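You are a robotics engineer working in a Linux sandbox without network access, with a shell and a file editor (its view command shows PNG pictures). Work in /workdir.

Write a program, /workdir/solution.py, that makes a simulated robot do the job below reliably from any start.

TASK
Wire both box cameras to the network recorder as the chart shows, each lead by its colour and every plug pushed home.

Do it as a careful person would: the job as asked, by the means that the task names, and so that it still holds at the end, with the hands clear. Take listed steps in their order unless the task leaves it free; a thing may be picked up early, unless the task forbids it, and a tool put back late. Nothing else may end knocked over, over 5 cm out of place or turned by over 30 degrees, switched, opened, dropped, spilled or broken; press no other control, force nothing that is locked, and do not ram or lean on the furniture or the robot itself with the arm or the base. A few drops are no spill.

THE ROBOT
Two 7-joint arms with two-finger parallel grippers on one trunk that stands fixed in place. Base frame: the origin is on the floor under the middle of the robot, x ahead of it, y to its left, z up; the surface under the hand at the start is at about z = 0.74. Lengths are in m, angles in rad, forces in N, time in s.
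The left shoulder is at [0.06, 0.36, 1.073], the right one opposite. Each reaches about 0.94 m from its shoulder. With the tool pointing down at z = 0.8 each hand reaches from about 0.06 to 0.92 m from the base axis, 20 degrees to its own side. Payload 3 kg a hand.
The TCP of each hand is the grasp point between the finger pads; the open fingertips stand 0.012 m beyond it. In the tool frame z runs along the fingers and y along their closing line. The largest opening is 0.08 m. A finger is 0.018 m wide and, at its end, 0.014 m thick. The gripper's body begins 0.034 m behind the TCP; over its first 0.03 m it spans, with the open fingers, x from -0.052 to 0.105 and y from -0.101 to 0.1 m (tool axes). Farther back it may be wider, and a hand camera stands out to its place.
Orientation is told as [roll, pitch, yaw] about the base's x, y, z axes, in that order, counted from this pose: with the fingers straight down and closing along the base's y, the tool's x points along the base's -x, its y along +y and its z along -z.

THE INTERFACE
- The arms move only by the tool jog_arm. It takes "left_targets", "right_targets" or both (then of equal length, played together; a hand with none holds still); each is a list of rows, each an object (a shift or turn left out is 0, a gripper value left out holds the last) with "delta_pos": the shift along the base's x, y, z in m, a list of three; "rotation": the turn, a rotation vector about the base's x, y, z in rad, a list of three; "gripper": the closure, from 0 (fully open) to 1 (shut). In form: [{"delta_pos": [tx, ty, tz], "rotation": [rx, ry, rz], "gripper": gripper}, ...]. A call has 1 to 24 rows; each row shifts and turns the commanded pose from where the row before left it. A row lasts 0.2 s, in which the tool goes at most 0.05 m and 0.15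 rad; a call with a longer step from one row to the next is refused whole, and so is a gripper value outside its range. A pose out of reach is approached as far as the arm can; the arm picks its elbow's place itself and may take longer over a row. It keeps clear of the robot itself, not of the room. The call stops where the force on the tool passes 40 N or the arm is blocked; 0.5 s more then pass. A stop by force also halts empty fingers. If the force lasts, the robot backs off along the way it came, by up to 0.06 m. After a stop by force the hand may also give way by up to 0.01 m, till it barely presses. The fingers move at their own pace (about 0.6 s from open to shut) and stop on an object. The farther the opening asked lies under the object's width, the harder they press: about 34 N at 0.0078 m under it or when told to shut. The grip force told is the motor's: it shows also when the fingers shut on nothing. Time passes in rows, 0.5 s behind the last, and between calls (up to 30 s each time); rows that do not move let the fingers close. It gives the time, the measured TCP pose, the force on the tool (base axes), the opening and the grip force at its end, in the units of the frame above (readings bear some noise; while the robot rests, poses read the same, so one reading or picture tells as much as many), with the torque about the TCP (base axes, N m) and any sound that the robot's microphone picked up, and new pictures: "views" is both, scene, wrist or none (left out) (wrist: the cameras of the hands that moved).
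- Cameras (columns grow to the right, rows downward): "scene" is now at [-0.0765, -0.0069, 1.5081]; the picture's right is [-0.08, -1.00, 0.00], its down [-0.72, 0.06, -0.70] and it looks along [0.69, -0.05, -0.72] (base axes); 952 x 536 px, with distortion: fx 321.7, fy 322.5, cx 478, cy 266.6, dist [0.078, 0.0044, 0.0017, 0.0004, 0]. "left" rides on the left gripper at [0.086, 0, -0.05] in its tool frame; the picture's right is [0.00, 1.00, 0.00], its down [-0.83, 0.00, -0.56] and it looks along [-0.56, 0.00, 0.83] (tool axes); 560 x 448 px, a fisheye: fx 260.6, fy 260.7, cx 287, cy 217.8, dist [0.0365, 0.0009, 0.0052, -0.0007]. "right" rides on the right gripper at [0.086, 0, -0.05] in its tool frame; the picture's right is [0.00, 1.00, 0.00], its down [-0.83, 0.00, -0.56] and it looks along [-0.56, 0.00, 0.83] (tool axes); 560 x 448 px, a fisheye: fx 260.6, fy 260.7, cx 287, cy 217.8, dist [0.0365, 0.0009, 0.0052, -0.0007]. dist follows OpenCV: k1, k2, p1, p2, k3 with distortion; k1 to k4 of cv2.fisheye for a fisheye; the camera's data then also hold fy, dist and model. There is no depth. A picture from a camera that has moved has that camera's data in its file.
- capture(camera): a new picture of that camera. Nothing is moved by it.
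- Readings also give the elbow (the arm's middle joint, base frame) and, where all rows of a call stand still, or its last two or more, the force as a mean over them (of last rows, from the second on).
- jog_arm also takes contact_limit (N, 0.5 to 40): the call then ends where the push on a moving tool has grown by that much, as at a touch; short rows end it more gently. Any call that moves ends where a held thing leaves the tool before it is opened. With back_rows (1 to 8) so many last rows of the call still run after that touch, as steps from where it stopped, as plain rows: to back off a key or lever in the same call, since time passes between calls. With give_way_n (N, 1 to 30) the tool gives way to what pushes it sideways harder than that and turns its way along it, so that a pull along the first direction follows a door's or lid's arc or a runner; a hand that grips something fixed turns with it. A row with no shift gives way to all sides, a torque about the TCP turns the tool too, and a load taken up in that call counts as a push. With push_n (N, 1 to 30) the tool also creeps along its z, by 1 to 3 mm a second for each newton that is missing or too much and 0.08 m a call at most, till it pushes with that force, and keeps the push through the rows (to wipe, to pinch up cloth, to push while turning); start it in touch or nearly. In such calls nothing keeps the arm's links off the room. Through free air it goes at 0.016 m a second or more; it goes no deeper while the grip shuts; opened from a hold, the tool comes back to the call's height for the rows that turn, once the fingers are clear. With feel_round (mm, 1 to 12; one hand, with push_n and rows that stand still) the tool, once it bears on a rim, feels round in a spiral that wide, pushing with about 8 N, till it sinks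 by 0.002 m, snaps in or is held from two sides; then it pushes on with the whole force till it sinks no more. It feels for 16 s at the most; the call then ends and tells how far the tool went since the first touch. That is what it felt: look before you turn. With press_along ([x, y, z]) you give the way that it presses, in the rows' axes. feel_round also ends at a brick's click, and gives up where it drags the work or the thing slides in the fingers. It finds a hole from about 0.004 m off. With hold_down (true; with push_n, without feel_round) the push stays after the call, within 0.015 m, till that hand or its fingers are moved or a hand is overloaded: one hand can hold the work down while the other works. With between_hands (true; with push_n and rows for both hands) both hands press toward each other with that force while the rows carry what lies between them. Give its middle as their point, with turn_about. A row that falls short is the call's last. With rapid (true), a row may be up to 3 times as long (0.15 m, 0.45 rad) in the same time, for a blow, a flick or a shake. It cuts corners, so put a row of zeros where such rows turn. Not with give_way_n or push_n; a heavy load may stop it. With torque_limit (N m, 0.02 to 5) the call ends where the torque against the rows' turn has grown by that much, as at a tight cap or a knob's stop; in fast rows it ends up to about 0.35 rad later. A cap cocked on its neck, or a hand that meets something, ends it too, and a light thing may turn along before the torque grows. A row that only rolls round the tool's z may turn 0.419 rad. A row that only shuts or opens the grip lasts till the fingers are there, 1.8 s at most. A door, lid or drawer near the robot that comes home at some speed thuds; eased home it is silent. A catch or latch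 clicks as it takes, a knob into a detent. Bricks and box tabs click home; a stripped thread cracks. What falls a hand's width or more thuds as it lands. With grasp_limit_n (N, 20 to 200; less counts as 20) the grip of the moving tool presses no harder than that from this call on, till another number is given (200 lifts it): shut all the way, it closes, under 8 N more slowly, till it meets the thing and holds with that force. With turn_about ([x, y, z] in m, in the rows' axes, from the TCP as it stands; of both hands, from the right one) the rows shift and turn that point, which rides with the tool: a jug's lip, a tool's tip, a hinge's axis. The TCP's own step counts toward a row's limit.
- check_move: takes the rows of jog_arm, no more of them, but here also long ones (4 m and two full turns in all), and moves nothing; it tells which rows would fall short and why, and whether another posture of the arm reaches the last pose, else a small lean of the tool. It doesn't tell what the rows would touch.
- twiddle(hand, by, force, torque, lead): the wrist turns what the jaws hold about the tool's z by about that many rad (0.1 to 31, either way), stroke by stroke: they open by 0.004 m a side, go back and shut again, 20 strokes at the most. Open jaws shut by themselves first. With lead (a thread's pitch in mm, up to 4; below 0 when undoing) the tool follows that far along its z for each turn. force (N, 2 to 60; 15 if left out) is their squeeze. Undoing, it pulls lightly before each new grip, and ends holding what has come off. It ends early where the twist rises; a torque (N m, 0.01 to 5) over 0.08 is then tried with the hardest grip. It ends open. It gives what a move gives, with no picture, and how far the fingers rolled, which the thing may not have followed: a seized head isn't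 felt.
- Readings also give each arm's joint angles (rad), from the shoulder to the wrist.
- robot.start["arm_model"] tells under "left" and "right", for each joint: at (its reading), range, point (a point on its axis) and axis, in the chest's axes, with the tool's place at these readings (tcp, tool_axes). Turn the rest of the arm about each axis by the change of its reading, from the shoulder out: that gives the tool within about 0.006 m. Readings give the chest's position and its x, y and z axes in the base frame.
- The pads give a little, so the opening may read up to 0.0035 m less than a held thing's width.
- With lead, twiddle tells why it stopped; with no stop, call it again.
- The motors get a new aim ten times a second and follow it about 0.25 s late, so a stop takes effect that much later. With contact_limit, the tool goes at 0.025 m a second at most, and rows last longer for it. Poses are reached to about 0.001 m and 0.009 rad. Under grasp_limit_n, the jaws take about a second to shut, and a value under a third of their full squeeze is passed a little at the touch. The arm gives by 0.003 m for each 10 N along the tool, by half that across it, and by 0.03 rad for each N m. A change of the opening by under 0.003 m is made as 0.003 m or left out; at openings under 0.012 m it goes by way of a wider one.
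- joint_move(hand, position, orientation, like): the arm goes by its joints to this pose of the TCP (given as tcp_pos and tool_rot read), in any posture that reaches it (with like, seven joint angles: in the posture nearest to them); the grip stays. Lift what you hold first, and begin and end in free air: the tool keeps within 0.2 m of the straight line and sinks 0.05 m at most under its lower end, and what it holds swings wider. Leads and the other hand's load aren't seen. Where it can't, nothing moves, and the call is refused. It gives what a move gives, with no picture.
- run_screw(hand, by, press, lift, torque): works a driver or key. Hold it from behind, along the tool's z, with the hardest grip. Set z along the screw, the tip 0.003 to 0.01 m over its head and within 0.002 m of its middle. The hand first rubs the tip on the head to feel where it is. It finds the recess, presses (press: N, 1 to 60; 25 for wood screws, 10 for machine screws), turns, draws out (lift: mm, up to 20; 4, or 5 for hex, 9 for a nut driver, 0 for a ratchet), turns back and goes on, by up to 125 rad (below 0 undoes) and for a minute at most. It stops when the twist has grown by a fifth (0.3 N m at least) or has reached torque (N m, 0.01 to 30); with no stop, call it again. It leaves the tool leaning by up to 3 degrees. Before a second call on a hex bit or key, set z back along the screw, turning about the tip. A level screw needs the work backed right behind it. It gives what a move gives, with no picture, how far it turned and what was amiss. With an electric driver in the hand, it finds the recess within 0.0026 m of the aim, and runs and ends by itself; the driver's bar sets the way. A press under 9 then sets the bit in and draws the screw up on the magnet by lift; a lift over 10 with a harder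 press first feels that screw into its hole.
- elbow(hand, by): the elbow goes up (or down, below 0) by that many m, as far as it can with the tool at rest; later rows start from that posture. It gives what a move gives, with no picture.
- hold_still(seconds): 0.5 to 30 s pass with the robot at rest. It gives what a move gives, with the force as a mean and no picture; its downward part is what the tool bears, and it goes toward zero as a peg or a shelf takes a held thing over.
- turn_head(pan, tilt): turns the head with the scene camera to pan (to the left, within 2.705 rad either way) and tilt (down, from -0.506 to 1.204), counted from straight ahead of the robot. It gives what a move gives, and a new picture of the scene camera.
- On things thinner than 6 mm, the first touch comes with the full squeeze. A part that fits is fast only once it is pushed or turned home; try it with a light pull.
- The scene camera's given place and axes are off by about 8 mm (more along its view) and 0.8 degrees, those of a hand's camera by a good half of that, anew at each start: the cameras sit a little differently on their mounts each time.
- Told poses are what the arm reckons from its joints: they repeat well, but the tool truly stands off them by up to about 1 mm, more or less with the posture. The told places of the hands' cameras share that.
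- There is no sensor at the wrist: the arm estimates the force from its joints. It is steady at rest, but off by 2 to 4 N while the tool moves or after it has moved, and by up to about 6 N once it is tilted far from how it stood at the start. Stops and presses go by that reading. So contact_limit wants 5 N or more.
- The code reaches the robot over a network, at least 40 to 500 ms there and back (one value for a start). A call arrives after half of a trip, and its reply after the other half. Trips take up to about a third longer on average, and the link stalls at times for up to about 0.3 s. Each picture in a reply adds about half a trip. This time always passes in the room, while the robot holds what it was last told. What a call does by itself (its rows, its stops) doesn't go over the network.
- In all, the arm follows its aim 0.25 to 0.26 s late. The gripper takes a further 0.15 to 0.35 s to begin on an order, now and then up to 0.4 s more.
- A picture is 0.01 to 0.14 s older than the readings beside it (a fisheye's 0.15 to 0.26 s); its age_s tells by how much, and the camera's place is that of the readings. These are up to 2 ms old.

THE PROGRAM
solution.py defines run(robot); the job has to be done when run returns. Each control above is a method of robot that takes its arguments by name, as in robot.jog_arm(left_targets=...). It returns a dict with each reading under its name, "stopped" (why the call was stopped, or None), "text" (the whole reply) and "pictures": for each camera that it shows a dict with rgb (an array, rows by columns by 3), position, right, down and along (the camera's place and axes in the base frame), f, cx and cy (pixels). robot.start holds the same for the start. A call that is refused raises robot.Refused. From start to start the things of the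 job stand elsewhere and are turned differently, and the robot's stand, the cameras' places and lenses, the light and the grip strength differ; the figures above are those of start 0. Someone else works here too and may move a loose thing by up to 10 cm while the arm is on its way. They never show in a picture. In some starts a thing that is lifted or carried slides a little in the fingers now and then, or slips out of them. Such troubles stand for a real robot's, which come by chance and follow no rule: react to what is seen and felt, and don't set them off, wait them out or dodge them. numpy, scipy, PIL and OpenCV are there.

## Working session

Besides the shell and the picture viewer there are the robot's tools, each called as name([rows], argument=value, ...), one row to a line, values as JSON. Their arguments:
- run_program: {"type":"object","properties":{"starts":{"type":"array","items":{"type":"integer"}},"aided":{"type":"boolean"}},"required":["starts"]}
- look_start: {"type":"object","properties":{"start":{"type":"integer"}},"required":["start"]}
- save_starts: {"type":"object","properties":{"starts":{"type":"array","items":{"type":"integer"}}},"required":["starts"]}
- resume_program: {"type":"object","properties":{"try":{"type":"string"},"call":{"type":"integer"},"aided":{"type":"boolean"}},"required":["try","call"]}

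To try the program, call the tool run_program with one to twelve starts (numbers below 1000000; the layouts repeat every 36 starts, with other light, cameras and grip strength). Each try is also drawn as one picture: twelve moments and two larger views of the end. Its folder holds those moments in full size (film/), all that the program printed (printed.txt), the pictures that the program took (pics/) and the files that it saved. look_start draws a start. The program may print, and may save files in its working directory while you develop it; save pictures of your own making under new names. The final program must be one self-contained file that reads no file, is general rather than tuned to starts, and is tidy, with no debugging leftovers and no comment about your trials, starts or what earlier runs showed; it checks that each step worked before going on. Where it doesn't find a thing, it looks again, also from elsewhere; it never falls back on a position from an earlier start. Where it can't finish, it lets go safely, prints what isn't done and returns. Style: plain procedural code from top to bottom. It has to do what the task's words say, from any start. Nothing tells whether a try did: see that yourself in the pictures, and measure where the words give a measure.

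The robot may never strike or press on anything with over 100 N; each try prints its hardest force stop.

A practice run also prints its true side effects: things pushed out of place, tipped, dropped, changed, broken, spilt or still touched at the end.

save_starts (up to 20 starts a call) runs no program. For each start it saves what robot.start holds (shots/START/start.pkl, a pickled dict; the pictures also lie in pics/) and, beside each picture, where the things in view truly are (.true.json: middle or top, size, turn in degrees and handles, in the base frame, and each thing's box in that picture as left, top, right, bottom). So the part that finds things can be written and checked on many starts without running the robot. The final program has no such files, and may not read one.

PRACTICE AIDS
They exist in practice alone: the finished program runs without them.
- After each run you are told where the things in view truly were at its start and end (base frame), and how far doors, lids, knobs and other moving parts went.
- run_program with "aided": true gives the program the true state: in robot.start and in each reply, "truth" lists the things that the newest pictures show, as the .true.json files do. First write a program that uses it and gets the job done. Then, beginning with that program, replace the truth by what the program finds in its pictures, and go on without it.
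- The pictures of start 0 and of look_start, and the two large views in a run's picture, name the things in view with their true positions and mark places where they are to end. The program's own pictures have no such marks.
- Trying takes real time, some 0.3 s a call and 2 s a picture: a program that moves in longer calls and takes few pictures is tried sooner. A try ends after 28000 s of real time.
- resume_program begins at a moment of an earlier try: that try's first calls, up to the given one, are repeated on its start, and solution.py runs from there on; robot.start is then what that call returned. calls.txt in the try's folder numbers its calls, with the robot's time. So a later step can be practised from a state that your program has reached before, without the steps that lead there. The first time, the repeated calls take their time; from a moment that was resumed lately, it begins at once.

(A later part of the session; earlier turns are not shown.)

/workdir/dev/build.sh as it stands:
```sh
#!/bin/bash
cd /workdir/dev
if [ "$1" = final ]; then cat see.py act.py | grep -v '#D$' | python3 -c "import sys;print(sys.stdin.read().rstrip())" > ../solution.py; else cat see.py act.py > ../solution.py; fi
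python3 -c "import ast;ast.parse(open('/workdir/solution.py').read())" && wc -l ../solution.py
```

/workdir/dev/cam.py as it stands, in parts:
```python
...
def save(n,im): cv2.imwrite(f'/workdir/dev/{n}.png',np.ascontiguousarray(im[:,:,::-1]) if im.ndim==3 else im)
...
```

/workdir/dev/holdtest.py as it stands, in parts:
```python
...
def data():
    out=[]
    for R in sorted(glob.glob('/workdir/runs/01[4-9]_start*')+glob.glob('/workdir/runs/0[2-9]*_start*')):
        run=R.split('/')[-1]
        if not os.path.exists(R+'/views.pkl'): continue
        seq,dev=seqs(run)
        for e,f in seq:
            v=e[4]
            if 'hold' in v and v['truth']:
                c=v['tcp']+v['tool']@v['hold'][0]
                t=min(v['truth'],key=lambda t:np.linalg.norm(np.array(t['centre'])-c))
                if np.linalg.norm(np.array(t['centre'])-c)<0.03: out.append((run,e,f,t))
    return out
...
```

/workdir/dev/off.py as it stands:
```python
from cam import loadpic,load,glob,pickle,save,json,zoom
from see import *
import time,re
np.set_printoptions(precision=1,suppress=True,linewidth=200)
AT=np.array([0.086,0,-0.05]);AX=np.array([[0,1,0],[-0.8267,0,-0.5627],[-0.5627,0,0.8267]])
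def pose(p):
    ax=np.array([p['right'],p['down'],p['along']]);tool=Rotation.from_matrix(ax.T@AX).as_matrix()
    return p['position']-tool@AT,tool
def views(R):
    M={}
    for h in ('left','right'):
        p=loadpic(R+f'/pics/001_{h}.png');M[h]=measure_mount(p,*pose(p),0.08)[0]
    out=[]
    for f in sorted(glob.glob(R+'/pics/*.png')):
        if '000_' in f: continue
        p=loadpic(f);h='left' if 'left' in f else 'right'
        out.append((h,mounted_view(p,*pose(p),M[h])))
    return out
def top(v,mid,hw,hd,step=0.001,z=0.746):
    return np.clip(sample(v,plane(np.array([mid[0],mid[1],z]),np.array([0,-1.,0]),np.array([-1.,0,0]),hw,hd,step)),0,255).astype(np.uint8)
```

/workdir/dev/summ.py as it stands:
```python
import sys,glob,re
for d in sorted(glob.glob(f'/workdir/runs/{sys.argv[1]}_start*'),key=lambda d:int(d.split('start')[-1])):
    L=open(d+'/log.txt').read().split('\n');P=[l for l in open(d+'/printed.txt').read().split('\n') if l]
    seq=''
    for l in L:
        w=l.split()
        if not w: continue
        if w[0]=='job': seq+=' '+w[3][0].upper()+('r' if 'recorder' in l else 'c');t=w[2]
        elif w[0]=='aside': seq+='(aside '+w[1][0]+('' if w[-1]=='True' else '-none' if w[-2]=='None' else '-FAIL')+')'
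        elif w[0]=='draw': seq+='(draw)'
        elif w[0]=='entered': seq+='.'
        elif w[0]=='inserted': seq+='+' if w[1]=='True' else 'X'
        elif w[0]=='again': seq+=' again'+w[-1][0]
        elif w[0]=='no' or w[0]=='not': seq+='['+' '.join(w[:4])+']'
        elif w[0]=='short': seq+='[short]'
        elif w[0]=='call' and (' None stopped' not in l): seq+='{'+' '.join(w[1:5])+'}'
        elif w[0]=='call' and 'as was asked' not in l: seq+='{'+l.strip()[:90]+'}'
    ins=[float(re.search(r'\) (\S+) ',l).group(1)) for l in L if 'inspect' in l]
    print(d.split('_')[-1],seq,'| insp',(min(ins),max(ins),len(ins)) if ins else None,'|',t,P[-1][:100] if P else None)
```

View /workdir/dev/t.png

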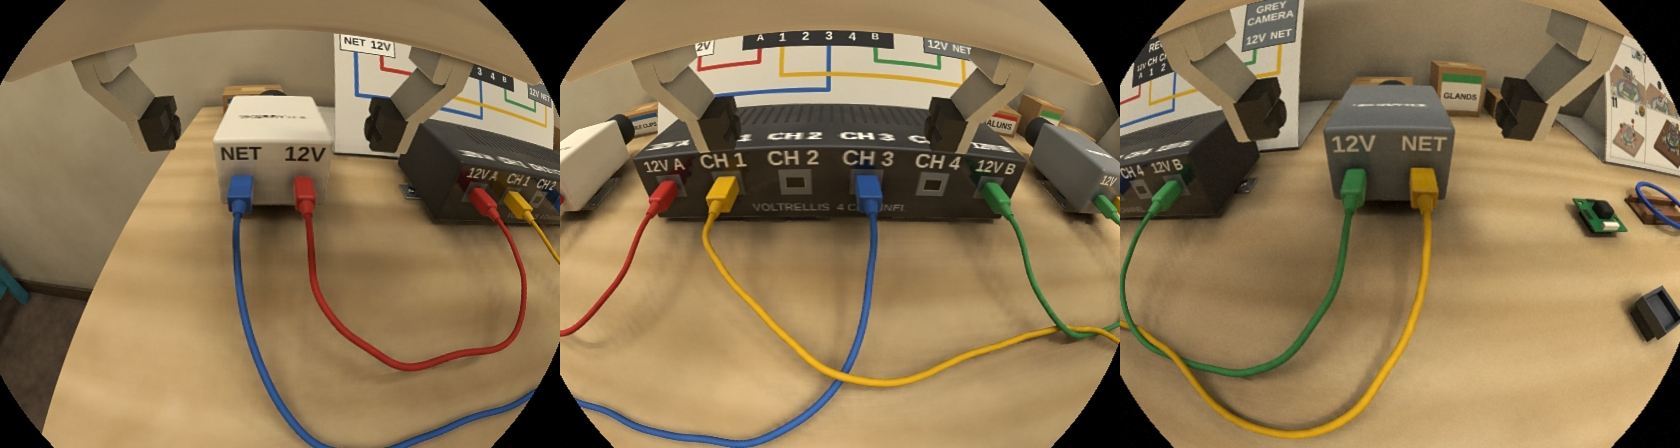

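run_program(starts=[468000,504001,540002,576003,612010,648012,684017,720021,756023,792027,828030,864034], aided=false)

```text
start 468000: the program ran to its end; ended at 359 s after 193 calls; force stops 0; side effects: none; picture: runs/023_start468000/film.png
truly, at the start (base frame, m): blue network lead middle [0.552, 0.155, 0.742]; blue network plug middle [0.627, 0.33, 0.746], turned -71.0 degrees; blue network plug middle [0.718, 0.06, 0.746], turned -71.0 degrees; red power lead middle [0.624, 0.21, 0.743]; red power plug middle [0.702, 0.291, 0.746], turned -88.0 degrees; red power plug middle [0.709, 0.136, 0.746], turned -87.0 degrees; yellow network lead middle [0.588, -0.212, 0.742]; yellow network plug middle [0.751, -0.31, 0.746], turned -72.0 degrees; yellow network plug middle [0.667, -0.037, 0.746], turned -74.0 degrees; green power lead middle [0.525, -0.047, 0.744]; green power plug middle [0.585, -0.14, 0.747], turned -103.0 degrees; green power plug middle [0.623, 0.007, 0.746], turned -104.0 degrees; sensor cradle middle [0.678, -0.469, 0.749], turned -80.0 degrees; sensor block middle [0.588, -0.469, 0.75], turned -98.0 degrees; camera board middle [0.778, -0.474, 0.756], turned -90.0 degrees; wiring chart middle [0.998, -0.001, 0.873], turned -90.0 degrees
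truly, at the end (base frame, m): blue network lead middle [0.651, 0.161, 0.754]; blue network plug middle [0.766, 0.332, 0.78], turned -90.0 degrees; blue network plug middle [0.767, -0.013, 0.78], turned -90.0 degrees; red power lead middle [0.684, 0.213, 0.771]; red power plug middle [0.764, 0.29, 0.781], turned -90.0 degrees; red power plug middle [0.764, 0.136, 0.781], turned -89.0 degrees; yellow network lead middle [0.665, -0.112, 0.755]; yellow network plug middle [0.767, -0.31, 0.78], turned -90.0 degrees; yellow network plug middle [0.766, 0.086, 0.78], turned -90.0 degrees; green power lead middle [0.685, -0.191, 0.768]; green power plug middle [0.765, -0.268, 0.78], turned -90.0 degrees; green power plug middle [0.765, -0.114, 0.78], turned -90.0 degrees; sensor block middle [0.588, -0.469, 0.75], turned -98.0 degrees; sensor cradle middle [0.678, -0.469, 0.749], turned -80.0 degrees; camera board middle [0.778, -0.474, 0.756], turned -90.0 degrees; dome base middle [0.64, -0.598, 0.756], turned -65.0 degrees
Both cameras are wired.

start 504001: the program ran to its end; ended at 330 s after 190 calls; force stops 0; side effects: none; picture: runs/023_start504001/film.png
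truly, at the start (base frame, m): blue network lead middle [0.547, 0.125, 0.743]; blue network plug middle [0.666, 0.275, 0.746], turned -87.0 degrees; blue network plug middle [0.682, -0.01, 0.747], turned -87.0 degrees; red power lead middle [0.667, 0.041, 0.743]; red power plug middle [0.762, 0.1, 0.746], turned -102.0 degrees; red power plug middle [0.73, -0.051, 0.746], turned -102.0 degrees; yellow network lead middle [0.597, -0.265, 0.742]; yellow network plug middle [0.71, -0.419, 0.746], turned -95.0 degrees; yellow network plug middle [0.736, -0.135, 0.746], turned -95.0 degrees; green power lead middle [0.639, -0.225, 0.743]; green power plug middle [0.686, -0.327, 0.746], turned -111.0 degrees; green power plug middle [0.742, -0.183, 0.746], turned -111.0 degrees; sensor block middle [0.588, -0.569, 0.75], turned -98.0 degrees; sensor cradle middle [0.678, -0.569, 0.749], turned -80.0 degrees; wiring chart middle [0.991, -0.035, 0.873], turned -90.0 degrees
truly, at the end (base frame, m): blue network lead middle [0.651, 0.061, 0.754]; blue network plug middle [0.767, 0.232, 0.78], turned -90.0 degrees; blue network plug middle [0.766, -0.114, 0.78], turned -90.0 degrees; red power lead middle [0.685, 0.113, 0.77]; red power plug middle [0.765, 0.19, 0.78], turned -90.0 degrees; red power plug middle [0.765, 0.036, 0.78], turned -90.0 degrees; yellow network lead middle [0.665, -0.213, 0.754]; yellow network plug middle [0.767, -0.41, 0.78], turned -90.0 degrees; yellow network plug middle [0.767, -0.014, 0.78], turned -90.0 degrees; green power lead middle [0.685, -0.291, 0.77]; green power plug middle [0.765, -0.368, 0.78], turned -90.0 degrees; green power plug middle [0.765, -0.214, 0.78], turned -90.0 degrees; sensor block middle [0.588, -0.569, 0.75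], turned -98.0 degrees; sensor cradle middle [0.678, -0.569, 0.749], turned -80.0 degrees
Both cameras are wired.

start 540002: the program ran to its end; ended at 359 s after 202 calls; force stops 0; side effects: none; picture: runs/023_start540002/film.png
truly, at the start (base frame, m): blue network lead middle [0.577, 0.189, 0.743]; blue network plug middle [0.693, 0.339, 0.746], turned -85.0 degrees; blue network plug middle [0.718, 0.056, 0.746], turned -89.0 degrees; red power lead middle [0.571, 0.116, 0.743]; red power plug middle [0.66, 0.185, 0.746], turned -95.0 degrees; red power plug middle [0.644, 0.033, 0.746], turned -96.0 degrees; yellow network lead middle [0.578, -0.129, 0.742]; yellow network plug middle [0.661, -0.301, 0.746], turned -106.0 degrees; yellow network plug middle [0.739, -0.027, 0.746], turned -106.0 degrees; green power lead middle [0.583, -0.175, 0.743]; green power plug middle [0.679, -0.232, 0.746], turned -77.0 degrees; green power plug middle [0.644, -0.081, 0.746], turned -77.0 degrees; sensor block middle [0.588, -0.469, 0.75], turned -98.0 degrees; sensor cradle middle [0.678, -0.469, 0.749], turned -80.0 degrees
truly, at the end (base frame, m): blue network lead middle [0.651, 0.161, 0.754]; blue network plug middle [0.766, 0.332, 0.78], turned -90.0 degrees; blue network plug middle [0.766, -0.013, 0.78], turned -90.0 degrees; red power lead middle [0.685, 0.213, 0.77]; red power plug middle [0.764, 0.29, 0.781], turned -90.0 degrees; red power plug middle [0.765, 0.136, 0.78], turned -90.0 degrees; yellow network lead middle [0.665, -0.113, 0.754]; yellow network plug middle [0.766, -0.31, 0.78], turned -90.0 degrees; yellow network plug middle [0.766, 0.086, 0.78], turned -90.0 degrees; green power lead middle [0.685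, -0.191, 0.772]; green power plug middle [0.764, -0.268, 0.781], turned -90.0 degrees; green power plug middle [0.765, -0.114, 0.78], turned -90.0 degrees; sensor block middle [0.588, -0.469, 0.75], turned -98.0 degrees; sensor cradle middle [0.678, -0.469, 0.749], turned -80.0 degrees; camera board middle [0.778, -0.474, 0.756], turned -90.0 degrees; dome base middle [0.64, -0.598, 0.756], turned -65.0 degrees
Both cameras are wired.

start 576003: the program ran to its end; ended at 336 s after 183 calls; force stops 0; side effects: none; picture: runs/023_start576003/film.png
truly, at the start (base frame, m): blue network lead middle [0.529, 0.28, 0.743]; blue network plug middle [0.609, 0.455, 0.746], turned -72.0 degrees; blue network plug middle [0.691, 0.182, 0.746], turned -74.0 degrees; red power lead middle [0.598, 0.199, 0.743]; red power plug middle [0.666, 0.287, 0.746], turned -82.0 degrees; red power plug middle [0.689, 0.134, 0.746], turned -82.0 degrees; yellow network lead middle [0.544, -0.046, 0.742]; yellow network plug middle [0.624, -0.219, 0.746], turned -107.0 degrees; yellow network plug middle [0.707, 0.054, 0.746], turned -107.0 degrees; green power lead middle [0.63, -0.068, 0.743]; green power plug middle [0.686, -0.164, 0.746], turned -106.0 degrees; green power plug middle [0.729, -0.015, 0.746], turned -106.0 degrees; sensor block middle [0.588, -0.369, 0.75], turned -98.0 degrees; sensor cradle middle [0.678, -0.369, 0.749], turned -80.0 degrees; camera board middle [0.778, -0.374, 0.756], turned -90.0 degrees
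truly, at the end (base frame, m): blue network lead middle [0.651, 0.261, 0.754]; blue network plug middle [0.766, 0.432, 0.78], turned -90.0 degrees; blue network plug middle [0.767, 0.086, 0.78], turned -90.0 degrees; red power lead middle [0.685, 0.313, 0.769]; red power plug middle [0.764, 0.39, 0.78], turned -90.0 degrees; red power plug middle [0.765, 0.236, 0.78], turned -90.0 degrees; yellow network lead middle [0.665, -0.013, 0.754]; yellow network plug middle [0.766, -0.209, 0.78], turned -90.0 degrees; yellow network plug middle [0.766, 0.186, 0.78], turned -90.0 degrees; green power lead middle [0.685, -0.091, 0.768]; green power plug middle [0.765, -0.168, 0.78], turned -90.0 degrees; green power plug middle [0.765, -0.014, 0.78], turned -89.0 degrees; sensor block middle [0.588, -0.369, 0.75], turned -98.0 degrees; sensor cradle middle [0.678, -0.369, 0.749], turned -80.0 degrees; dome base middle [0.64, -0.498, 0.756], turned -65.0 degrees; camera board middle [0.778, -0.374, 0.756], turned -90.0 degrees
Both cameras are wired.

start 612010: the program ran to its end; ended at 344 s after 184 calls; force stops 0; side effects: none; picture: runs/023_start612010/film.png
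truly, at the start (base frame, m): blue network lead middle [0.554, 0.127, 0.742]; blue network plug middle [0.688, 0.263, 0.746], turned -93.0 degrees; blue network plug middle [0.674, -0.022, 0.746], turned -93.0 degrees; red power lead middle [0.552, 0.114, 0.743]; red power plug middle [0.615, 0.207, 0.746], turned -78.0 degrees; red power plug middle [0.648, 0.055, 0.746], turned -78.0 degrees; yellow network lead middle [0.575, -0.228, 0.742]; yellow network plug middle [0.672, -0.393, 0.746], turned -101.0 degrees; yellow network plug middle [0.727, -0.113, 0.746], turned -101.0 degrees; green power lead middle [0.566, -0.099, 0.744]; green power plug middle [0.612, -0.193, 0.747], turned -108.0 degrees; green power plug middle [0.672, -0.067, 0.746], turned -115.0 degrees; sensor block middle [0.588, -0.519, 0.75], turned -98.0 degrees; sensor cradle middle [0.678, -0.519, 0.749], turned -80.0 degrees
truly, at the end (base frame, m): blue network lead middle [0.651, 0.111, 0.753]; blue network plug middle [0.767, 0.282, 0.78], turned -90.0 degrees; blue network plug middle [0.766, -0.064, 0.78], turned -90.0 degrees; red power lead middle [0.685, 0.163, 0.769]; red power plug middle [0.765, 0.24, 0.78], turned -90.0 degrees; red power plug middle [0.765, 0.086, 0.78], turned -90.0 degrees; yellow network lead middle [0.665, -0.162, 0.755]; yellow network plug middle [0.766, -0.36, 0.78], turned -90.0 degrees; yellow network plug middle [0.767, 0.036, 0.78], turned -90.0 degrees; green power lead middle [0.685, -0.24, 0.768]; green power plug middle [0.765, -0.318, 0.78], turned -90.0 degrees; green power plug middle [0.765, -0.164, 0.78], turned -90.0 degrees; sensor block middle [0.588, -0.519, 0.75], turned -98.0 degrees; sensor cradle middle [0.678, -0.519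, 0.749], turned -80.0 degrees; camera board middle [0.778, -0.524, 0.756], turned -90.0 degrees
Both cameras are wired.

start 648012: the program ran to its end; ended at 669 s after 319 calls; force stops 0; side effects: none; picture: runs/023_start648012/film.png
truly, at the start (base frame, m): blue network lead middle [0.511, 0.268, 0.742]; blue network plug middle [0.585, 0.43, 0.746], turned -70.0 degrees; blue network plug middle [0.682, 0.162, 0.746], turned -70.0 degrees; red power lead middle [0.585, 0.317, 0.743]; red power plug middle [0.686, 0.365, 0.746], turned -108.0 degrees; red power plug middle [0.637, 0.218, 0.746], turned -108.0 degrees; yellow network lead middle [0.521, -0.016, 0.743]; yellow network plug middle [0.605, -0.188, 0.746], turned -109.0 degrees; yellow network plug middle [0.7, 0.081, 0.746], turned -110.0 degrees; green power lead middle [0.536, 0.008, 0.743]; green power plug middle [0.644, -0.022, 0.746], turned -61.0 degrees; green power plug middle [0.57, 0.114, 0.746], turned -61.0 degrees; sensor block middle [0.588, -0.369, 0.75], turned -98.0 degrees; sensor cradle middle [0.678, -0.369, 0.749], turned -80.0 degrees; camera board middle [0.778, -0.374, 0.756], turned -90.0 degrees
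truly, at the end (base frame, m): blue network lead middle [0.654, 0.27, 0.754]; blue network plug middle [0.766, 0.432, 0.78], turned -90.0 degrees; blue network plug middle [0.766, 0.086, 0.78], turned -90.0 degrees; red power lead middle [0.684, 0.313, 0.77]; red power plug middle [0.765, 0.39, 0.78], turned -90.0 degrees; red power plug middle [0.764, 0.236, 0.78], turned -90.0 degrees; yellow network lead middle [0.658, -0.01, 0.755]; yellow network plug middle [0.767, -0.209, 0.78], turned -90.0 degrees; yellow network plug middle [0.766, 0.186, 0.78], turned -90.0 degrees; green power lead middle [0.716, -0.119, 0.772]; green power plug middle [0.764, -0.015, 0.78], turned -87.0 degrees; green power plug middle [0.765, -0.168, 0.78], turned -90.0 degrees; sensor block middle [0.588, -0.369, 0.75], turned -98.0 degrees; sensor cradle middle [0.678, -0.369, 0.749], turned -80.0 degrees; dome base middle [0.64, -0.498, 0.756], turned -65.0 degrees; camera board middle [0.778, -0.374, 0.756], turned -90.0 degrees
Both cameras are wired.

start 684017: the program ran to its end; ended at 567 s after 288 calls; force stops 0; side effects: none; picture: runs/023_start684017/film.png
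truly, at the start (base frame, m): blue network lead middle [0.574, 0.226, 0.742]; blue network plug middle [0.699, 0.37, 0.746], turned -89.0 degrees; blue network plug middle [0.703, 0.085, 0.746], turned -89.0 degrees; red power lead middle [0.648, 0.086, 0.744]; red power plug middle [0.731, 0.162, 0.746], turned -91.0 degrees; red power plug middle [0.728, 0.007, 0.746], turned -91.0 degrees; yellow network lead middle [0.613, -0.192, 0.742]; yellow network plug middle [0.749, -0.326, 0.746], turned -86.0 degrees; yellow network plug middle [0.731, -0.042, 0.746], turned -86.0 degrees; green power lead middle [0.613, -0.154, 0.743]; green power plug middle [0.681, -0.243, 0.746], turned -99.0 degrees; green power plug middle [0.705, -0.09, 0.746], turned -99.0 degrees; sensor block middle [0.588, -0.469, 0.75], turned -98.0 degrees
truly, at the end (base frame, m): blue network lead middle [0.649, 0.165, 0.754]; blue network plug middle [0.766, 0.332, 0.78], turned -90.0 degrees; blue network plug middle [0.766, -0.014, 0.78], turned -90.0 degrees; red power lead middle [0.687, 0.223, 0.763]; red power plug middle [0.765, 0.29, 0.78], turned -90.0 degrees; red power plug middle [0.765, 0.137, 0.78], turned -91.0 degrees; yellow network lead middle [0.665, -0.113, 0.754]; yellow network plug middle [0.767, -0.31, 0.78], turned -90.0 degrees; yellow network plug middle [0.766, 0.086, 0.78], turned -90.0 degrees; green power lead middle [0.685, -0.191, 0.766]; green power plug middle [0.765, -0.268, 0.78], turned -90.0 degrees; green power plug middle [0.764, -0.114, 0.779], turned -89.0 degrees; sensor block middle [0.588, -0.469, 0.75], turned -98.0 degrees; sensor cradle middle [0.678, -0.469, 0.749], turned -80.0 degrees; camera board middle [0.778, -0.474, 0.756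], turned -90.0 degrees; dome base middle [0.64, -0.598, 0.756], turned -65.0 degrees
Both cameras are wired.

start 720021: the program ran to its end; ended at 396 s after 200 calls; force stops 0; side effects: none; picture: runs/023_start720021/film.png
truly, at the start (base frame, m): blue network lead middle [0.524, 0.159, 0.743]; blue network plug middle [0.658, 0.295, 0.746], turned -92.0 degrees; blue network plug middle [0.643, 0.013, 0.747], turned -93.0 degrees; red power lead middle [0.615, 0.023, 0.743]; red power plug middle [0.662, 0.124, 0.746], turned -69.0 degrees; red power plug middle [0.718, -0.02, 0.746], turned -69.0 degrees; yellow network lead middle [0.574, -0.248, 0.742]; yellow network plug middle [0.7, -0.392, 0.746], turned -91.0 degrees; yellow network plug middle [0.703, -0.107, 0.746], turned -91.0 degrees; green power lead middle [0.637, -0.215, 0.743]; green power plug middle [0.66, -0.324, 0.746], turned -124.0 degrees; green power plug middle [0.747, -0.195, 0.746], turned -124.0 degrees; sensor block middle [0.588, -0.519, 0.75], turned -98.0 degrees; sensor cradle middle [0.678, -0.519, 0.749], turned -80.0 degrees
truly, at the end (base frame, m): blue network lead middle [0.651, 0.111, 0.754]; blue network plug middle [0.766, 0.282, 0.78], turned -90.0 degrees; blue network plug middle [0.767, -0.064, 0.78], turned -90.0 degrees; red power lead middle [0.685, 0.163, 0.77]; red power plug middle [0.765, 0.24, 0.78], turned -90.0 degrees; red power plug middle [0.765, 0.086, 0.78], turned -90.0 degrees; yellow network lead middle [0.665, -0.163, 0.754]; yellow network plug middle [0.767, -0.36, 0.78], turned -90.0 degrees; yellow network plug middle [0.767, 0.036, 0.78], turned -90.0 degrees; green power lead middle [0.685, -0.241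, 0.769]; green power plug middle [0.765, -0.318, 0.78], turned -90.0 degrees; green power plug middle [0.765, -0.164, 0.78], turned -90.0 degrees; sensor block middle [0.588, -0.519, 0.75], turned -98.0 degrees; sensor cradle middle [0.678, -0.519, 0.749], turned -80.0 degrees; camera board middle [0.778, -0.524, 0.756], turned -90.0 degrees
Both cameras are wired.

start 756023: the program ran to its end; ended at 452 s after 222 calls; force stops 0; side effects: none; picture: runs/023_start756023/film.png
truly, at the start (base frame, m): blue network lead middle [0.522, 0.158, 0.742]; blue network plug middle [0.619, 0.325, 0.746], turned -76.0 degrees; blue network plug middle [0.674, 0.041, 0.746], turned -79.0 degrees; red power lead middle [0.655, 0.263, 0.743]; red power plug middle [0.749, 0.324, 0.746], turned -101.0 degrees; red power plug middle [0.719, 0.171, 0.746], turned -101.0 degrees; yellow network lead middle [0.563, -0.148, 0.742]; yellow network plug middle [0.686, -0.294, 0.746], turned -91.0 degrees; yellow network plug middle [0.693, -0.009, 0.746], turned -91.0 degrees; green power lead middle [0.632, -0.215, 0.743]; green power plug middle [0.743, -0.233, 0.746], turned -55.0 degrees; green power plug middle [0.655, -0.105, 0.746], turned -55.0 degrees; sensor block middle [0.588, -0.469, 0.75], turned -98.0 degrees; sensor cradle middle [0.678, -0.469, 0.749], turned -80.0 degrees; camera board middle [0.778, -0.474, 0.756], turned -90.0 degrees; dome base middle [0.64, -0.598, 0.756], turned -65.0 degrees
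truly, at the end (base frame, m): blue network lead middle [0.652, 0.161, 0.754]; blue network plug middle [0.766, 0.332, 0.78], turned -90.0 degrees; blue network plug middle [0.767, -0.013, 0.78], turned -90.0 degrees; red power lead middle [0.685, 0.213, 0.769]; red power plug middle [0.765, 0.29, 0.78], turned -90.0 degrees; red power plug middle [0.765, 0.136, 0.78], turned -90.0 degrees; yellow network lead middle [0.665, -0.112, 0.755]; yellow network plug middle [0.767, -0.31, 0.78], turned -90.0 degrees; yellow network plug middle [0.767, 0.086, 0.78], turned -90.0 degrees; green power lead middle [0.685, -0.191, 0.769]; green power plug middle [0.765, -0.268, 0.78], turned -90.0 degrees; green power plug middle [0.765, -0.114, 0.78], turned -89.0 degrees; sensor block middle [0.588, -0.469, 0.75], turned -98.0 degrees; sensor cradle middle [0.678, -0.469, 0.749], turned -80.0 degrees; camera board middle [0.778, -0.474, 0.756], turned -90.0 degrees; dome base middle [0.64, -0.598, 0.756], turned -65.0 degrees
Both cameras are wired.

start 792027: the program ran to its end; ended at 310 s after 173 calls; force stops 0; side effects: none; picture: runs/023_start792027/film.png
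truly, at the start (base frame, m): blue network lead middle [0.606, 0.098, 0.742]; blue network plug middle [0.756, 0.216, 0.746], turned -100.0 degrees; blue network plug middle [0.706, -0.065, 0.746], turned -100.0 degrees; red power lead middle [0.614, 0.061, 0.743]; red power plug middle [0.693, 0.141, 0.746], turned -89.0 degrees; red power plug middle [0.697, -0.014, 0.746], turned -89.0 degrees; yellow network lead middle [0.563, -0.335, 0.742]; yellow network plug middle [0.735, -0.418, 0.746], turned -67.0 degrees; yellow network plug middle [0.626, -0.154, 0.746], turned -68.0 degrees; green power lead middle [0.628, -0.268, 0.743]; green power plug middle [0.711, -0.343, 0.746], turned -89.0 degrees; green power plug middle [0.707, -0.188, 0.746], turned -89.0 degrees; sensor block middle [0.588, -0.569, 0.75], turned -98.0 degrees; sensor cradle middle [0.678, -0.569, 0.749], turned -80.0 degrees; camera board middle [0.778, -0.574, 0.756], turned -90.0 degrees
truly, at the end (base frame, m): blue network lead middle [0.651, 0.061, 0.753]; blue network plug middle [0.766, 0.232, 0.78], turned -90.0 degrees; blue network plug middle [0.767, -0.114, 0.78], turned -90.0 degrees; red power lead middle [0.685, 0.113, 0.767]; red power plug middle [0.765, 0.19, 0.78], turned -90.0 degrees; red power plug middle [0.765, 0.036, 0.78], turned -90.0 degrees; yellow network lead middle [0.665, -0.212, 0.755]; yellow network plug middle [0.767, -0.41, 0.78], turned -90.0 degrees; yellow network plug middle [0.766, -0.014, 0.78], turned -90.0 degrees; green power lead middle [0.685, -0.291, 0.769]; green power plug middle [0.765, -0.368, 0.78], turned -90.0 degrees; green power plug middle [0.765, -0.214, 0.78], turned -90.0 degrees; sensor block middle [0.588, -0.569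, 0.75], turned -98.0 degrees; sensor cradle middle [0.678, -0.569, 0.749], turned -80.0 degrees
Both cameras are wired.

start 828030: the program ran to its end; ended at 354 s after 184 calls; force stops 0; side effects: none; picture: runs/023_start828030/film.png
truly, at the start (base frame, m): blue network lead middle [0.516, 0.166, 0.742]; blue network plug middle [0.611, 0.332, 0.746], turned -78.0 degrees; blue network plug middle [0.67, 0.053, 0.746], turned -78.0 degrees; red power lead middle [0.566, 0.183, 0.743]; red power plug middle [0.613, 0.285, 0.746], turned -69.0 degrees; red power plug middle [0.67, 0.14, 0.746], turned -69.0 degrees; yellow network lead middle [0.551, -0.213, 0.742]; yellow network plug middle [0.674, -0.359, 0.746], turned -91.0 degrees; yellow network plug middle [0.681, -0.074, 0.746], turned -92.0 degrees; green power lead middle [0.63, -0.036, 0.744]; green power plug middle [0.682, -0.135, 0.746], turned -108.0 degrees; green power plug middle [0.731, 0.012, 0.746], turned -108.0 degrees; sensor block middle [0.588, -0.469, 0.75], turned -98.0 degrees; sensor cradle middle [0.678, -0.469, 0.749], turned -80.0 degrees; camera board middle [0.778, -0.474, 0.756], turned -90.0 degrees
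truly, at the end (base frame, m): blue network lead middle [0.652, 0.161, 0.754]; blue network plug middle [0.766, 0.332, 0.78], turned -90.0 degrees; blue network plug middle [0.767, -0.013, 0.78], turned -90.0 degrees; red power lead middle [0.685, 0.213, 0.769]; red power plug middle [0.765, 0.29, 0.78], turned -90.0 degrees; red power plug middle [0.765, 0.136, 0.78], turned -90.0 degrees; yellow network lead middle [0.665, -0.112, 0.755]; yellow network plug middle [0.767, -0.309, 0.78], turned -90.0 degrees; yellow network plug middle [0.766, 0.086, 0.78], turned -90.0 degrees; green power lead middle [0.685, -0.191, 0.77]; green power plug middle [0.765, -0.268, 0.78], turned -90.0 degrees; green power plug middle [0.765, -0.114, 0.78], turned -90.0 degrees; sensor block middle [0.588, -0.469, 0.75], turned -98.0 degrees; sensor cradle middle [0.678, -0.469, 0.749], turned -80.0 degrees; camera board middle [0.778, -0.474, 0.756], turned -90.0 degrees; dome base middle [0.64, -0.598, 0.756], turned -65.0 degrees
Both cameras are wired.

start 864034: the program ran to its end; ended at 417 s after 235 calls; force stops 0; side effects: none; picture: runs/023_start864034/film.png
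truly, at the start (base frame, m): blue network lead middle [0.557, 0.125, 0.743]; blue network plug middle [0.724, 0.22, 0.746], turned -108.0 degrees; blue network plug middle [0.63, -0.052, 0.747], turned -108.0 degrees; red power lead middle [0.619, -0.034, 0.743]; red power plug middle [0.651, 0.073, 0.746], turned -61.0 degrees; red power plug middle [0.727, -0.062, 0.746], turned -60.0 degrees; yellow network lead middle [0.545, -0.338, 0.743]; yellow network plug middle [0.705, -0.428, 0.746], turned -69.0 degrees; yellow network plug middle [0.627, -0.16, 0.747], turned -69.0 degrees; green power lead middle [0.576, -0.162, 0.743]; green power plug middle [0.629, -0.26, 0.746], turned -107.0 degrees; green power plug middle [0.676, -0.111, 0.746], turned -107.0 degrees; sensor block middle [0.588, -0.569, 0.75], turned -98.0 degrees; sensor cradle middle [0.678, -0.569, 0.749], turned -80.0 degrees; camera board middle [0.778, -0.574, 0.756], turned -90.0 degrees; dome base middle [0.64, -0.698, 0.756], turned -65.0 degrees
truly, at the end (base frame, m): blue network lead middle [0.651, 0.057, 0.754]; blue network plug middle [0.766, 0.232, 0.78], turned -90.0 degrees; blue network plug middle [0.767, -0.113, 0.78], turned -90.0 degrees; red power lead middle [0.685, 0.113, 0.769]; red power plug middle [0.765, 0.19, 0.78], turned -90.0 degrees; red power plug middle [0.765, 0.036, 0.78], turned -90.0 degrees; yellow network lead middle [0.665, -0.213, 0.754]; yellow network plug middle [0.767, -0.41, 0.78], turned -90.0 degrees; yellow network plug middle [0.766, -0.014, 0.78], turned -90.0 degrees; green power lead middle [0.685, -0.29, 0.77]; green power plug middle [0.765, -0.368, 0.78], turned -90.0 degrees; green power plug middle [0.764, -0.214, 0.781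], turned -90.0 degrees; sensor block middle [0.588, -0.569, 0.75], turned -98.0 degrees; sensor cradle middle [0.678, -0.569, 0.749], turned -80.0 degrees
Both cameras are wired.
```

```bash
cd /workdir; python3 -c "
from PIL import Image
import glob
o=Image.new('RGB',(1680,896))
for r,s in enumerate((648012,684017)):
  fs=sorted(glob.glob(f'runs/023_start{s}/pics/*.png'))[-3:]
  print(fs)
  for i,f in enumerate(fs): o.paste(Image.open(f).rotate(180),(560*i,448*r))
o.save('dev/t.png')"
```

```text
['runs/023_start648012/pics/361_left.png', 'runs/023_start648012/pics/363_left.png', 'runs/023_start648012/pics/365_right.png']
['runs/023_start684017/pics/327_left.png', 'runs/023_start684017/pics/330_left.png', 'runs/023_start684017/pics/332_right.png']
```

View /workdir/dev/t.png

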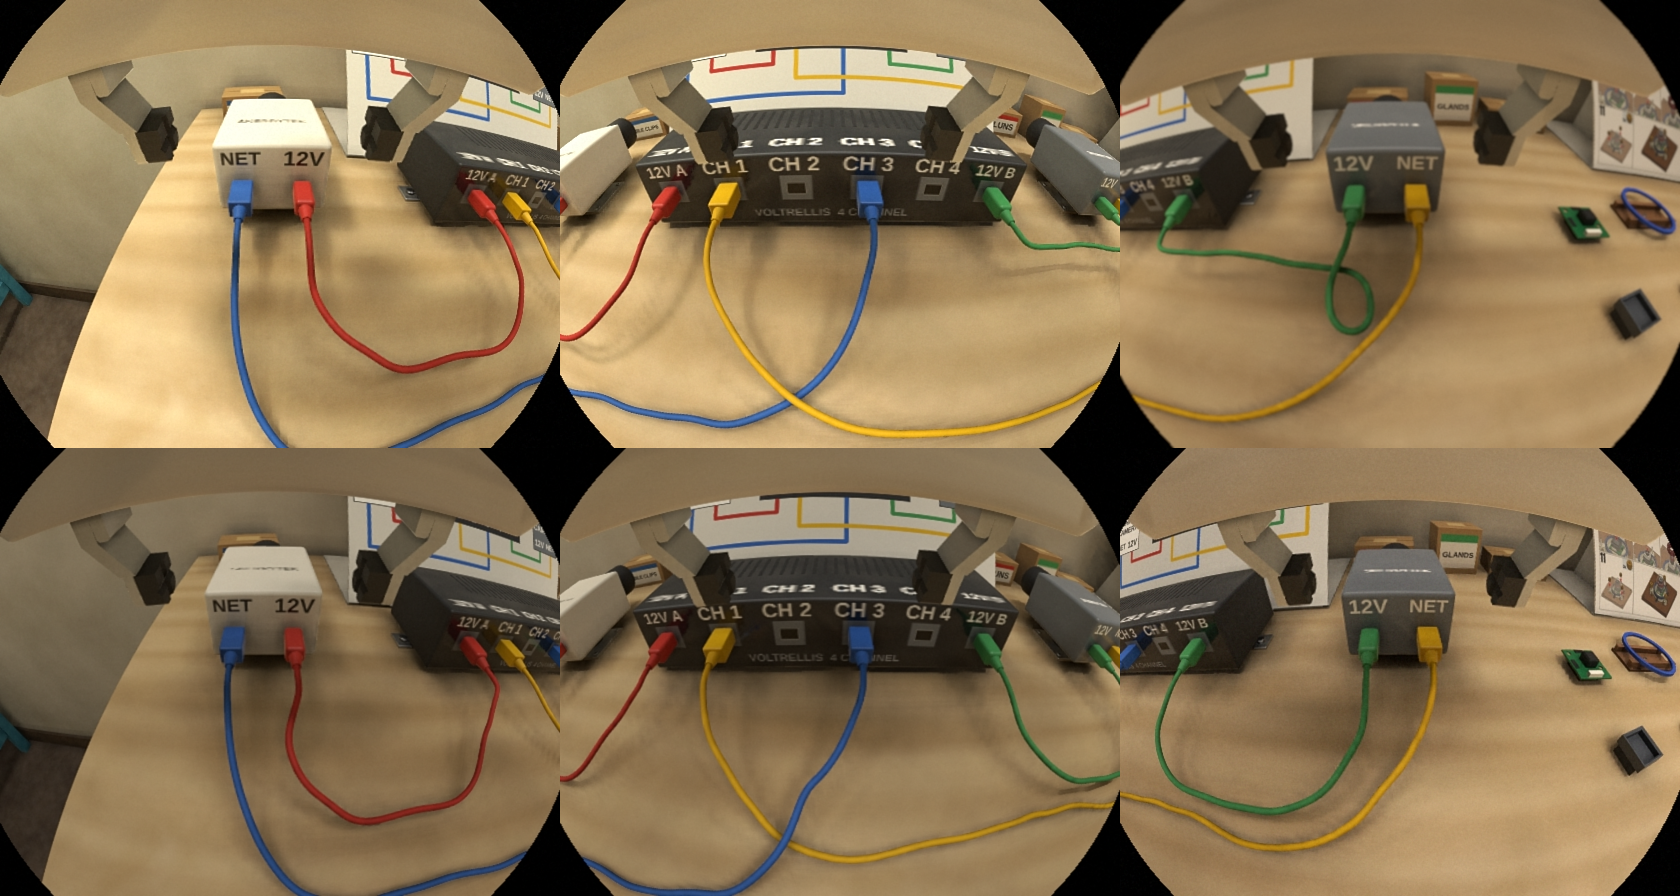

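```bash
cd /workdir/dev; ./build.sh
```

```text
1158 ../solution.py
```

run_program(starts=[648012,684017], aided=true)

```text
start 648012: the program ran to its end; ended at 393 s after 189 calls; force stops 0; side effects: none; picture: runs/024_start648012/film.png
truly, at the start (base frame, m): blue network lead middle [0.511, 0.268, 0.742]; blue network plug middle [0.585, 0.43, 0.746], turned -70.0 degrees; blue network plug middle [0.682, 0.162, 0.746], turned -70.0 degrees; red power lead middle [0.585, 0.317, 0.743]; red power plug middle [0.686, 0.365, 0.746], turned -108.0 degrees; red power plug middle [0.637, 0.218, 0.746], turned -108.0 degrees; yellow network lead middle [0.521, -0.016, 0.743]; yellow network plug middle [0.605, -0.188, 0.746], turned -109.0 degrees; yellow network plug middle [0.7, 0.081, 0.746], turned -110.0 degrees; green power lead middle [0.536, 0.008, 0.743]; green power plug middle [0.644, -0.022, 0.746], turned -61.0 degrees; green power plug middle [0.57, 0.114, 0.746], turned -61.0 degrees; sensor block middle [0.588, -0.369, 0.75], turned -98.0 degrees; sensor cradle middle [0.678, -0.369, 0.749], turned -80.0 degrees; camera board middle [0.778, -0.374, 0.756], turned -90.0 degrees
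truly, at the end (base frame, m): blue network lead middle [0.654, 0.271, 0.754]; blue network plug middle [0.766, 0.432, 0.78], turned -90.0 degrees; blue network plug middle [0.766, 0.086, 0.78], turned -90.0 degrees; red power lead middle [0.684, 0.313, 0.771]; red power plug middle [0.764, 0.39, 0.78], turned -90.0 degrees; red power plug middle [0.764, 0.236, 0.781], turned -90.0 degrees; yellow network lead middle [0.657, -0.016, 0.756]; yellow network plug middle [0.767, -0.209, 0.78], turned -90.0 degrees; yellow network plug middle [0.766, 0.186, 0.78], turned -90.0 degrees; green power lead middle [0.685, -0.091, 0.769]; green power plug middle [0.765, -0.168, 0.78], turned -90.0 degrees; green power plug middle [0.765, -0.014, 0.78], turned -90.0 degrees; sensor block middle [0.588, -0.369, 0.75], turned -98.0 degrees; sensor cradle middle [0.678, -0.369, 0.749], turned -80.0 degrees; dome base middle [0.64, -0.498, 0.756], turned -65.0 degrees; camera board middle [0.778, -0.374, 0.756], turned -90.0 degrees
Both cameras are wired.

start 684017: the program ran to its end; ended at 556 s after 280 calls; force stops 0; side effects: none; picture: runs/024_start684017/film.png
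truly, at the start (base frame, m): blue network lead middle [0.574, 0.226, 0.742]; blue network plug middle [0.699, 0.37, 0.746], turned -89.0 degrees; blue network plug middle [0.703, 0.085, 0.746], turned -89.0 degrees; red power lead middle [0.648, 0.086, 0.744]; red power plug middle [0.731, 0.162, 0.746], turned -91.0 degrees; red power plug middle [0.728, 0.007, 0.746], turned -91.0 degrees; yellow network lead middle [0.613, -0.192, 0.742]; yellow network plug middle [0.749, -0.326, 0.746], turned -86.0 degrees; yellow network plug middle [0.731, -0.042, 0.746], turned -86.0 degrees; green power lead middle [0.613, -0.154, 0.743]; green power plug middle [0.681, -0.243, 0.746], turned -99.0 degrees; green power plug middle [0.705, -0.09, 0.746], turned -99.0 degrees; sensor block middle [0.588, -0.469, 0.75], turned -98.0 degrees
truly, at the end (base frame, m): blue network lead middle [0.651, 0.161, 0.754]; blue network plug middle [0.766, 0.332, 0.78], turned -90.0 degrees; blue network plug middle [0.767, -0.014, 0.78], turned -90.0 degrees; red power lead middle [0.691, 0.224, 0.759]; red power plug middle [0.765, 0.29, 0.78], turned -90.0 degrees; red power plug middle [0.765, 0.136, 0.78], turned -89.0 degrees; yellow network lead middle [0.665, -0.113, 0.754]; yellow network plug middle [0.767, -0.31, 0.78], turned -90.0 degrees; yellow network plug middle [0.766, 0.086, 0.78], turned -90.0 degrees; green power lead middle [0.685, -0.191, 0.769]; green power plug middle [0.765, -0.268, 0.779], turned -89.0 degrees; green power plug middle [0.765, -0.114, 0.781], turned -90.0 degrees; sensor block middle [0.588, -0.469, 0.75], turned -98.0 degrees; sensor cradle middle [0.678, -0.469, 0.749], turned -80.0 degrees; camera board middle [0.778, -0.474, 0.756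], turned -90.0 degrees; dome base middle [0.64, -0.598, 0.756], turned -65.0 degrees
Both cameras are wired.
```

```bash
cd /workdir/dev; cp final_022.py ../solution.py; python3 summ.py 024 | cut -c1-700
```

```text
start648012  Rr.+ Rc.+ Gc.+ Gr(aside y) Gr.+ Bc.+ Br.+ Yc.+ Yr.+ | insp (-1.3, 0.5, 8) | 336.3 Both cameras are wired.
start684017  Gr.+ Gc.+ Rc.+ Rr(draw) Rr(draw) Rr(draw) Rr(draw) Yc(draw) Yc.+ Yr.+ Bc(draw) Bc.+ Br(aside r) Rr.+ Br(draw) Br(draw) Br(draw) Br.+ | insp (-0.4, 0.5, 8) | 493.3 Both cameras are wired.
```

```bash
cd /workdir/dev; cat > t2.py <<'E'
import sys
from off import *
import see
see.dbg=lambda *a:None
R='/workdir/runs/'+sys.argv[1]; y0=float(sys.argv[2]); ya,yb=float(sys.argv[3]),float(sys.argv[4])
vs=views(R); sv=[(h,v) for h,v in vs if 0.955<v['tcp'][2]<0.965 and v['tool'][0,2]<-0.05]
pairs=[(sv[i][1],sv[i+1][1]) for i in range(0,len(sv)-1,2)]
tiles=[]
for k,(l,r) in enumerate(pairs):
    mid=[0.64,(ya+yb)/2]; hw=(yb-ya)/2
    a,b=top(l,mid,hw,0.17,0.0015),top(r,mid,hw,0.17,0.0015)
    ys=mid[1]-(np.arange(a.shape[1])-a.shape[1]//2)*0.0015
    t=np.ascontiguousarray(np.where((ys>y0)[None,:,None],a,b)); cv2.putText(t,str(k),(4,t.shape[0]-6),0,0.6,(0,0,0),2); tiles.append(t)
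tiles=tiles[:int(sys.argv[5])]
while len(tiles)%5: tiles.append(tiles[0]*0)
from PIL import Image
Image.fromarray(np.vstack([np.hstack(tiles[i:i+5]) for i in range(0,len(tiles),5)])).save('t.png'); print(len(pairs))
E
python3 t2.py 023_start648012 0.111 -0.26 0.24 20
```

```text
23
```

View /workdir/dev/t.png

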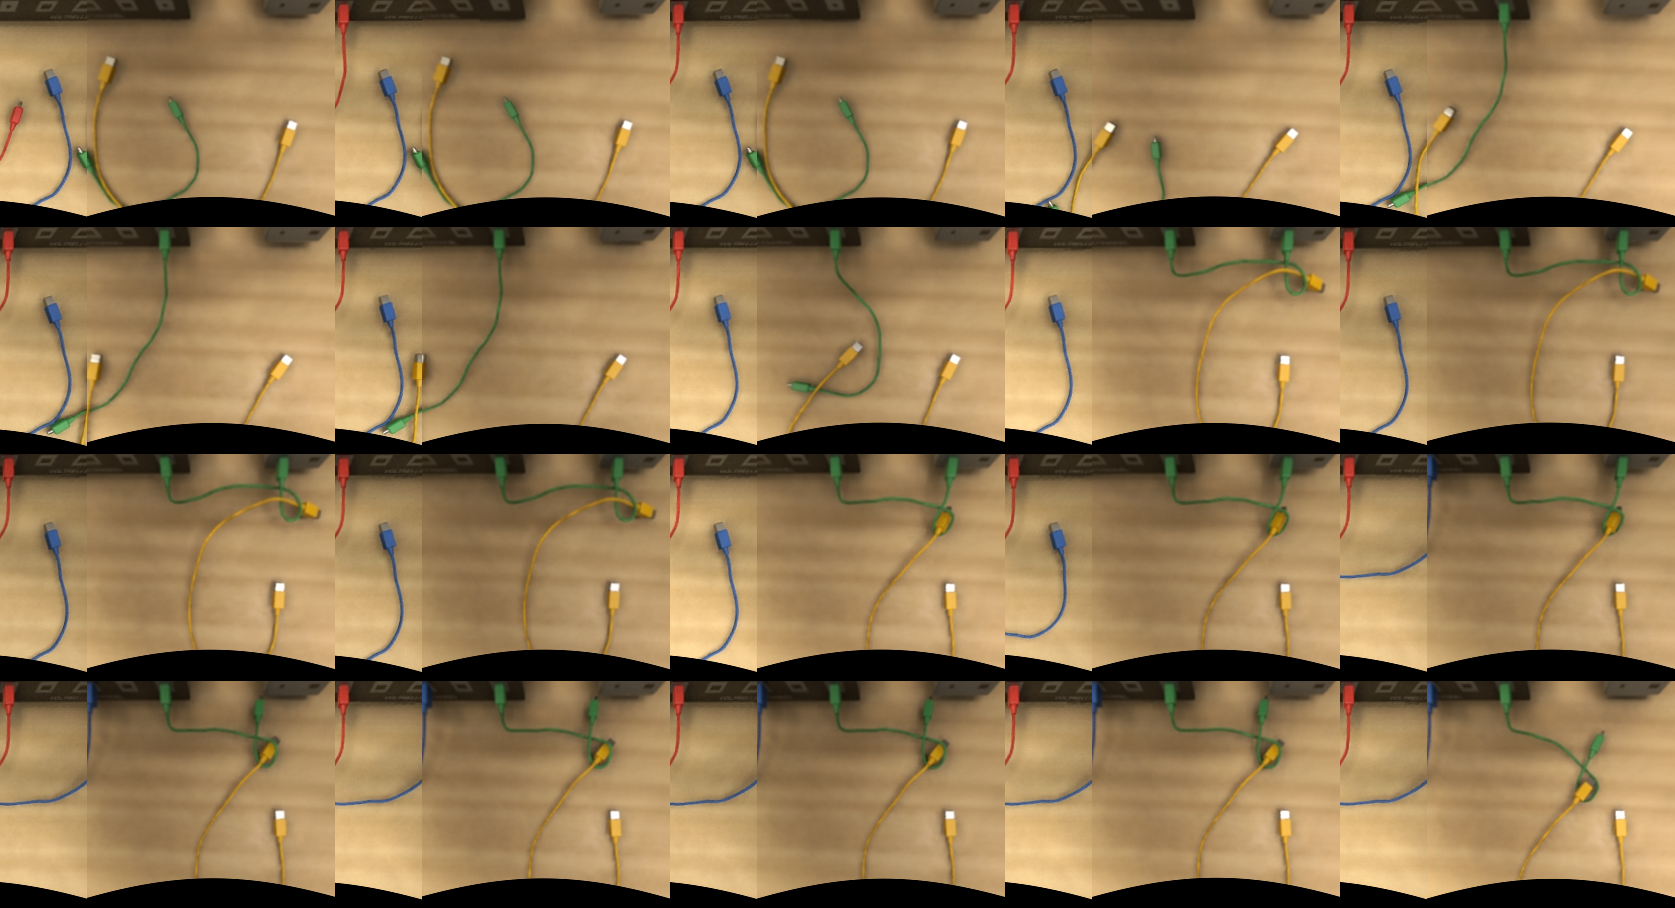

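```bash
cd /workdir/dev; grep -n "^job\|draw\|cable width\|call \|no plan\|not found" ../runs/024_start684017/log.txt | sed -n '4,40p' | cut -c1-170 | sed 's/np.float64//'; python3 t2.py 024_start684017 0.011 -0.1 0.4 20
```

```text
45:job 65 135.5 red [0.708 0.057 0.746] -0.76 ('recorder', '12V A') (0, False, 0, 0) set()
46:    draw left [0.658 0.117 0.754] -1.21 12 -1.75 0.1 103
47:    cable width 0.0027 [0.6589, 0.1174, 0.7549]
49:job 76 159.3 red [0.734 0.197 0.746] 0.44 ('recorder', '12V A') (0, False, 1, 0) set()
50:    draw left [0.646 0.178 0.754] -0.46 15 -1.5 0.16 125
51:    cable width 0.0024 [0.6465, 0.1767, 0.7543]
53:job 88 184.6 red [0.697 0.311 0.746] 1.1 ('recorder', '12V A') (0, False, 0, 0) set()
54:    draw left [0.643 0.245 0.754] 0.3 14 -1.25 0.04 585
55:    cable width 0.0027 [0.6412, 0.2436, 0.7553]
57:job 98 202.3 red [0.71  0.308 0.746] 0.79 ('recorder', '12V A') (0, False, 0, 0) set()
58:    draw left [0.646 0.255 0.754] 0.24 13 1.5 0.04 299
59:    cable width 0.0031 [0.6451, 0.2543, 0.7554]
61:job 108 219.9 yellow [ 0.747 -0.328  0.746] -0.0 ('grey camera', 'NET') (0, True, 0, (0.12163481900095793)) set()
62:    draw right [ 0.713 -0.33   0.754] 0.05 3 0.0 0.04 20
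63:    cable width 0.002 [0.7143, -0.3303, 0.7555]
65:job 118 238.2 yellow [ 0.707 -0.33   0.746] 0.03 ('grey camera', 'NET') (0, True, 0, (0.12158973400674059)) set()
77:job 136 270.3 yellow [ 0.73  -0.044  0.746] 0.08 ('recorder', 'CH 1') (0, True, 0, 0) set()
89:job 156 309.1 blue [0.697 0.37  0.746] 0.05 ('white camera', 'NET') (0, True, 0, (0.1536821865009004)) set()
90:    draw left [0.653 0.369 0.754] 0.1 5 0.0 0.04 20
91:    cable width 0.0024 [0.654, 0.3696, 0.7542]
93:job 166 326.8 blue [0.657 0.369 0.746] 0.02 ('white camera', 'NET') (0, True, 0, (0.15426561111441733)) set()
105:job 184 360.0 blue [0.675 0.333 0.746] 1.48 ('recorder', 'CH 3') (0, True, 2, 0) {'red'}
110:job 201 392.5 red [0.554 0.317 0.746] -0.24 ('recorder', '12V A') (1, False, 0, 0) set()
123:job 223 437.8 blue [0.674 0.332 0.746] 1.51 ('recorder', 'CH 3') (0, True, 1, 0) {'red'}
124:    draw left [0.647 0.182 0.754] 0.66 28 -1.0 0.04 50
125:    cable width 0.0024 [0.6475, 0.1823, 0.7553]
127:job 233 456.3 blue [0.678 0.344 0.746] 1.5 ('recorder', 'CH 3') (0, True, 1, 0) {'red'}
128:    draw left [0.636 0.212 0.754] 0.35 26 -1.0 0.04 50
129:    cable width 0.0027 [0.6363, 0.2119, 0.7552]
131:job 243 473.3 blue [0.691 0.356 0.746] 1.2 ('recorder', 'CH 3') (0, True, 0, 0) set()
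132:    draw left [0.631 0.244 0.754] 0.55 22 -0.25 0.1 61
133:    cable width 0.0027 [0.6312, 0.2438, 0.7548]
135:job 253 493.3 blue [0.653 0.316 0.746] 0.57 ('recorder', 'CH 3') (0, True, 0, 0) set()
19
```

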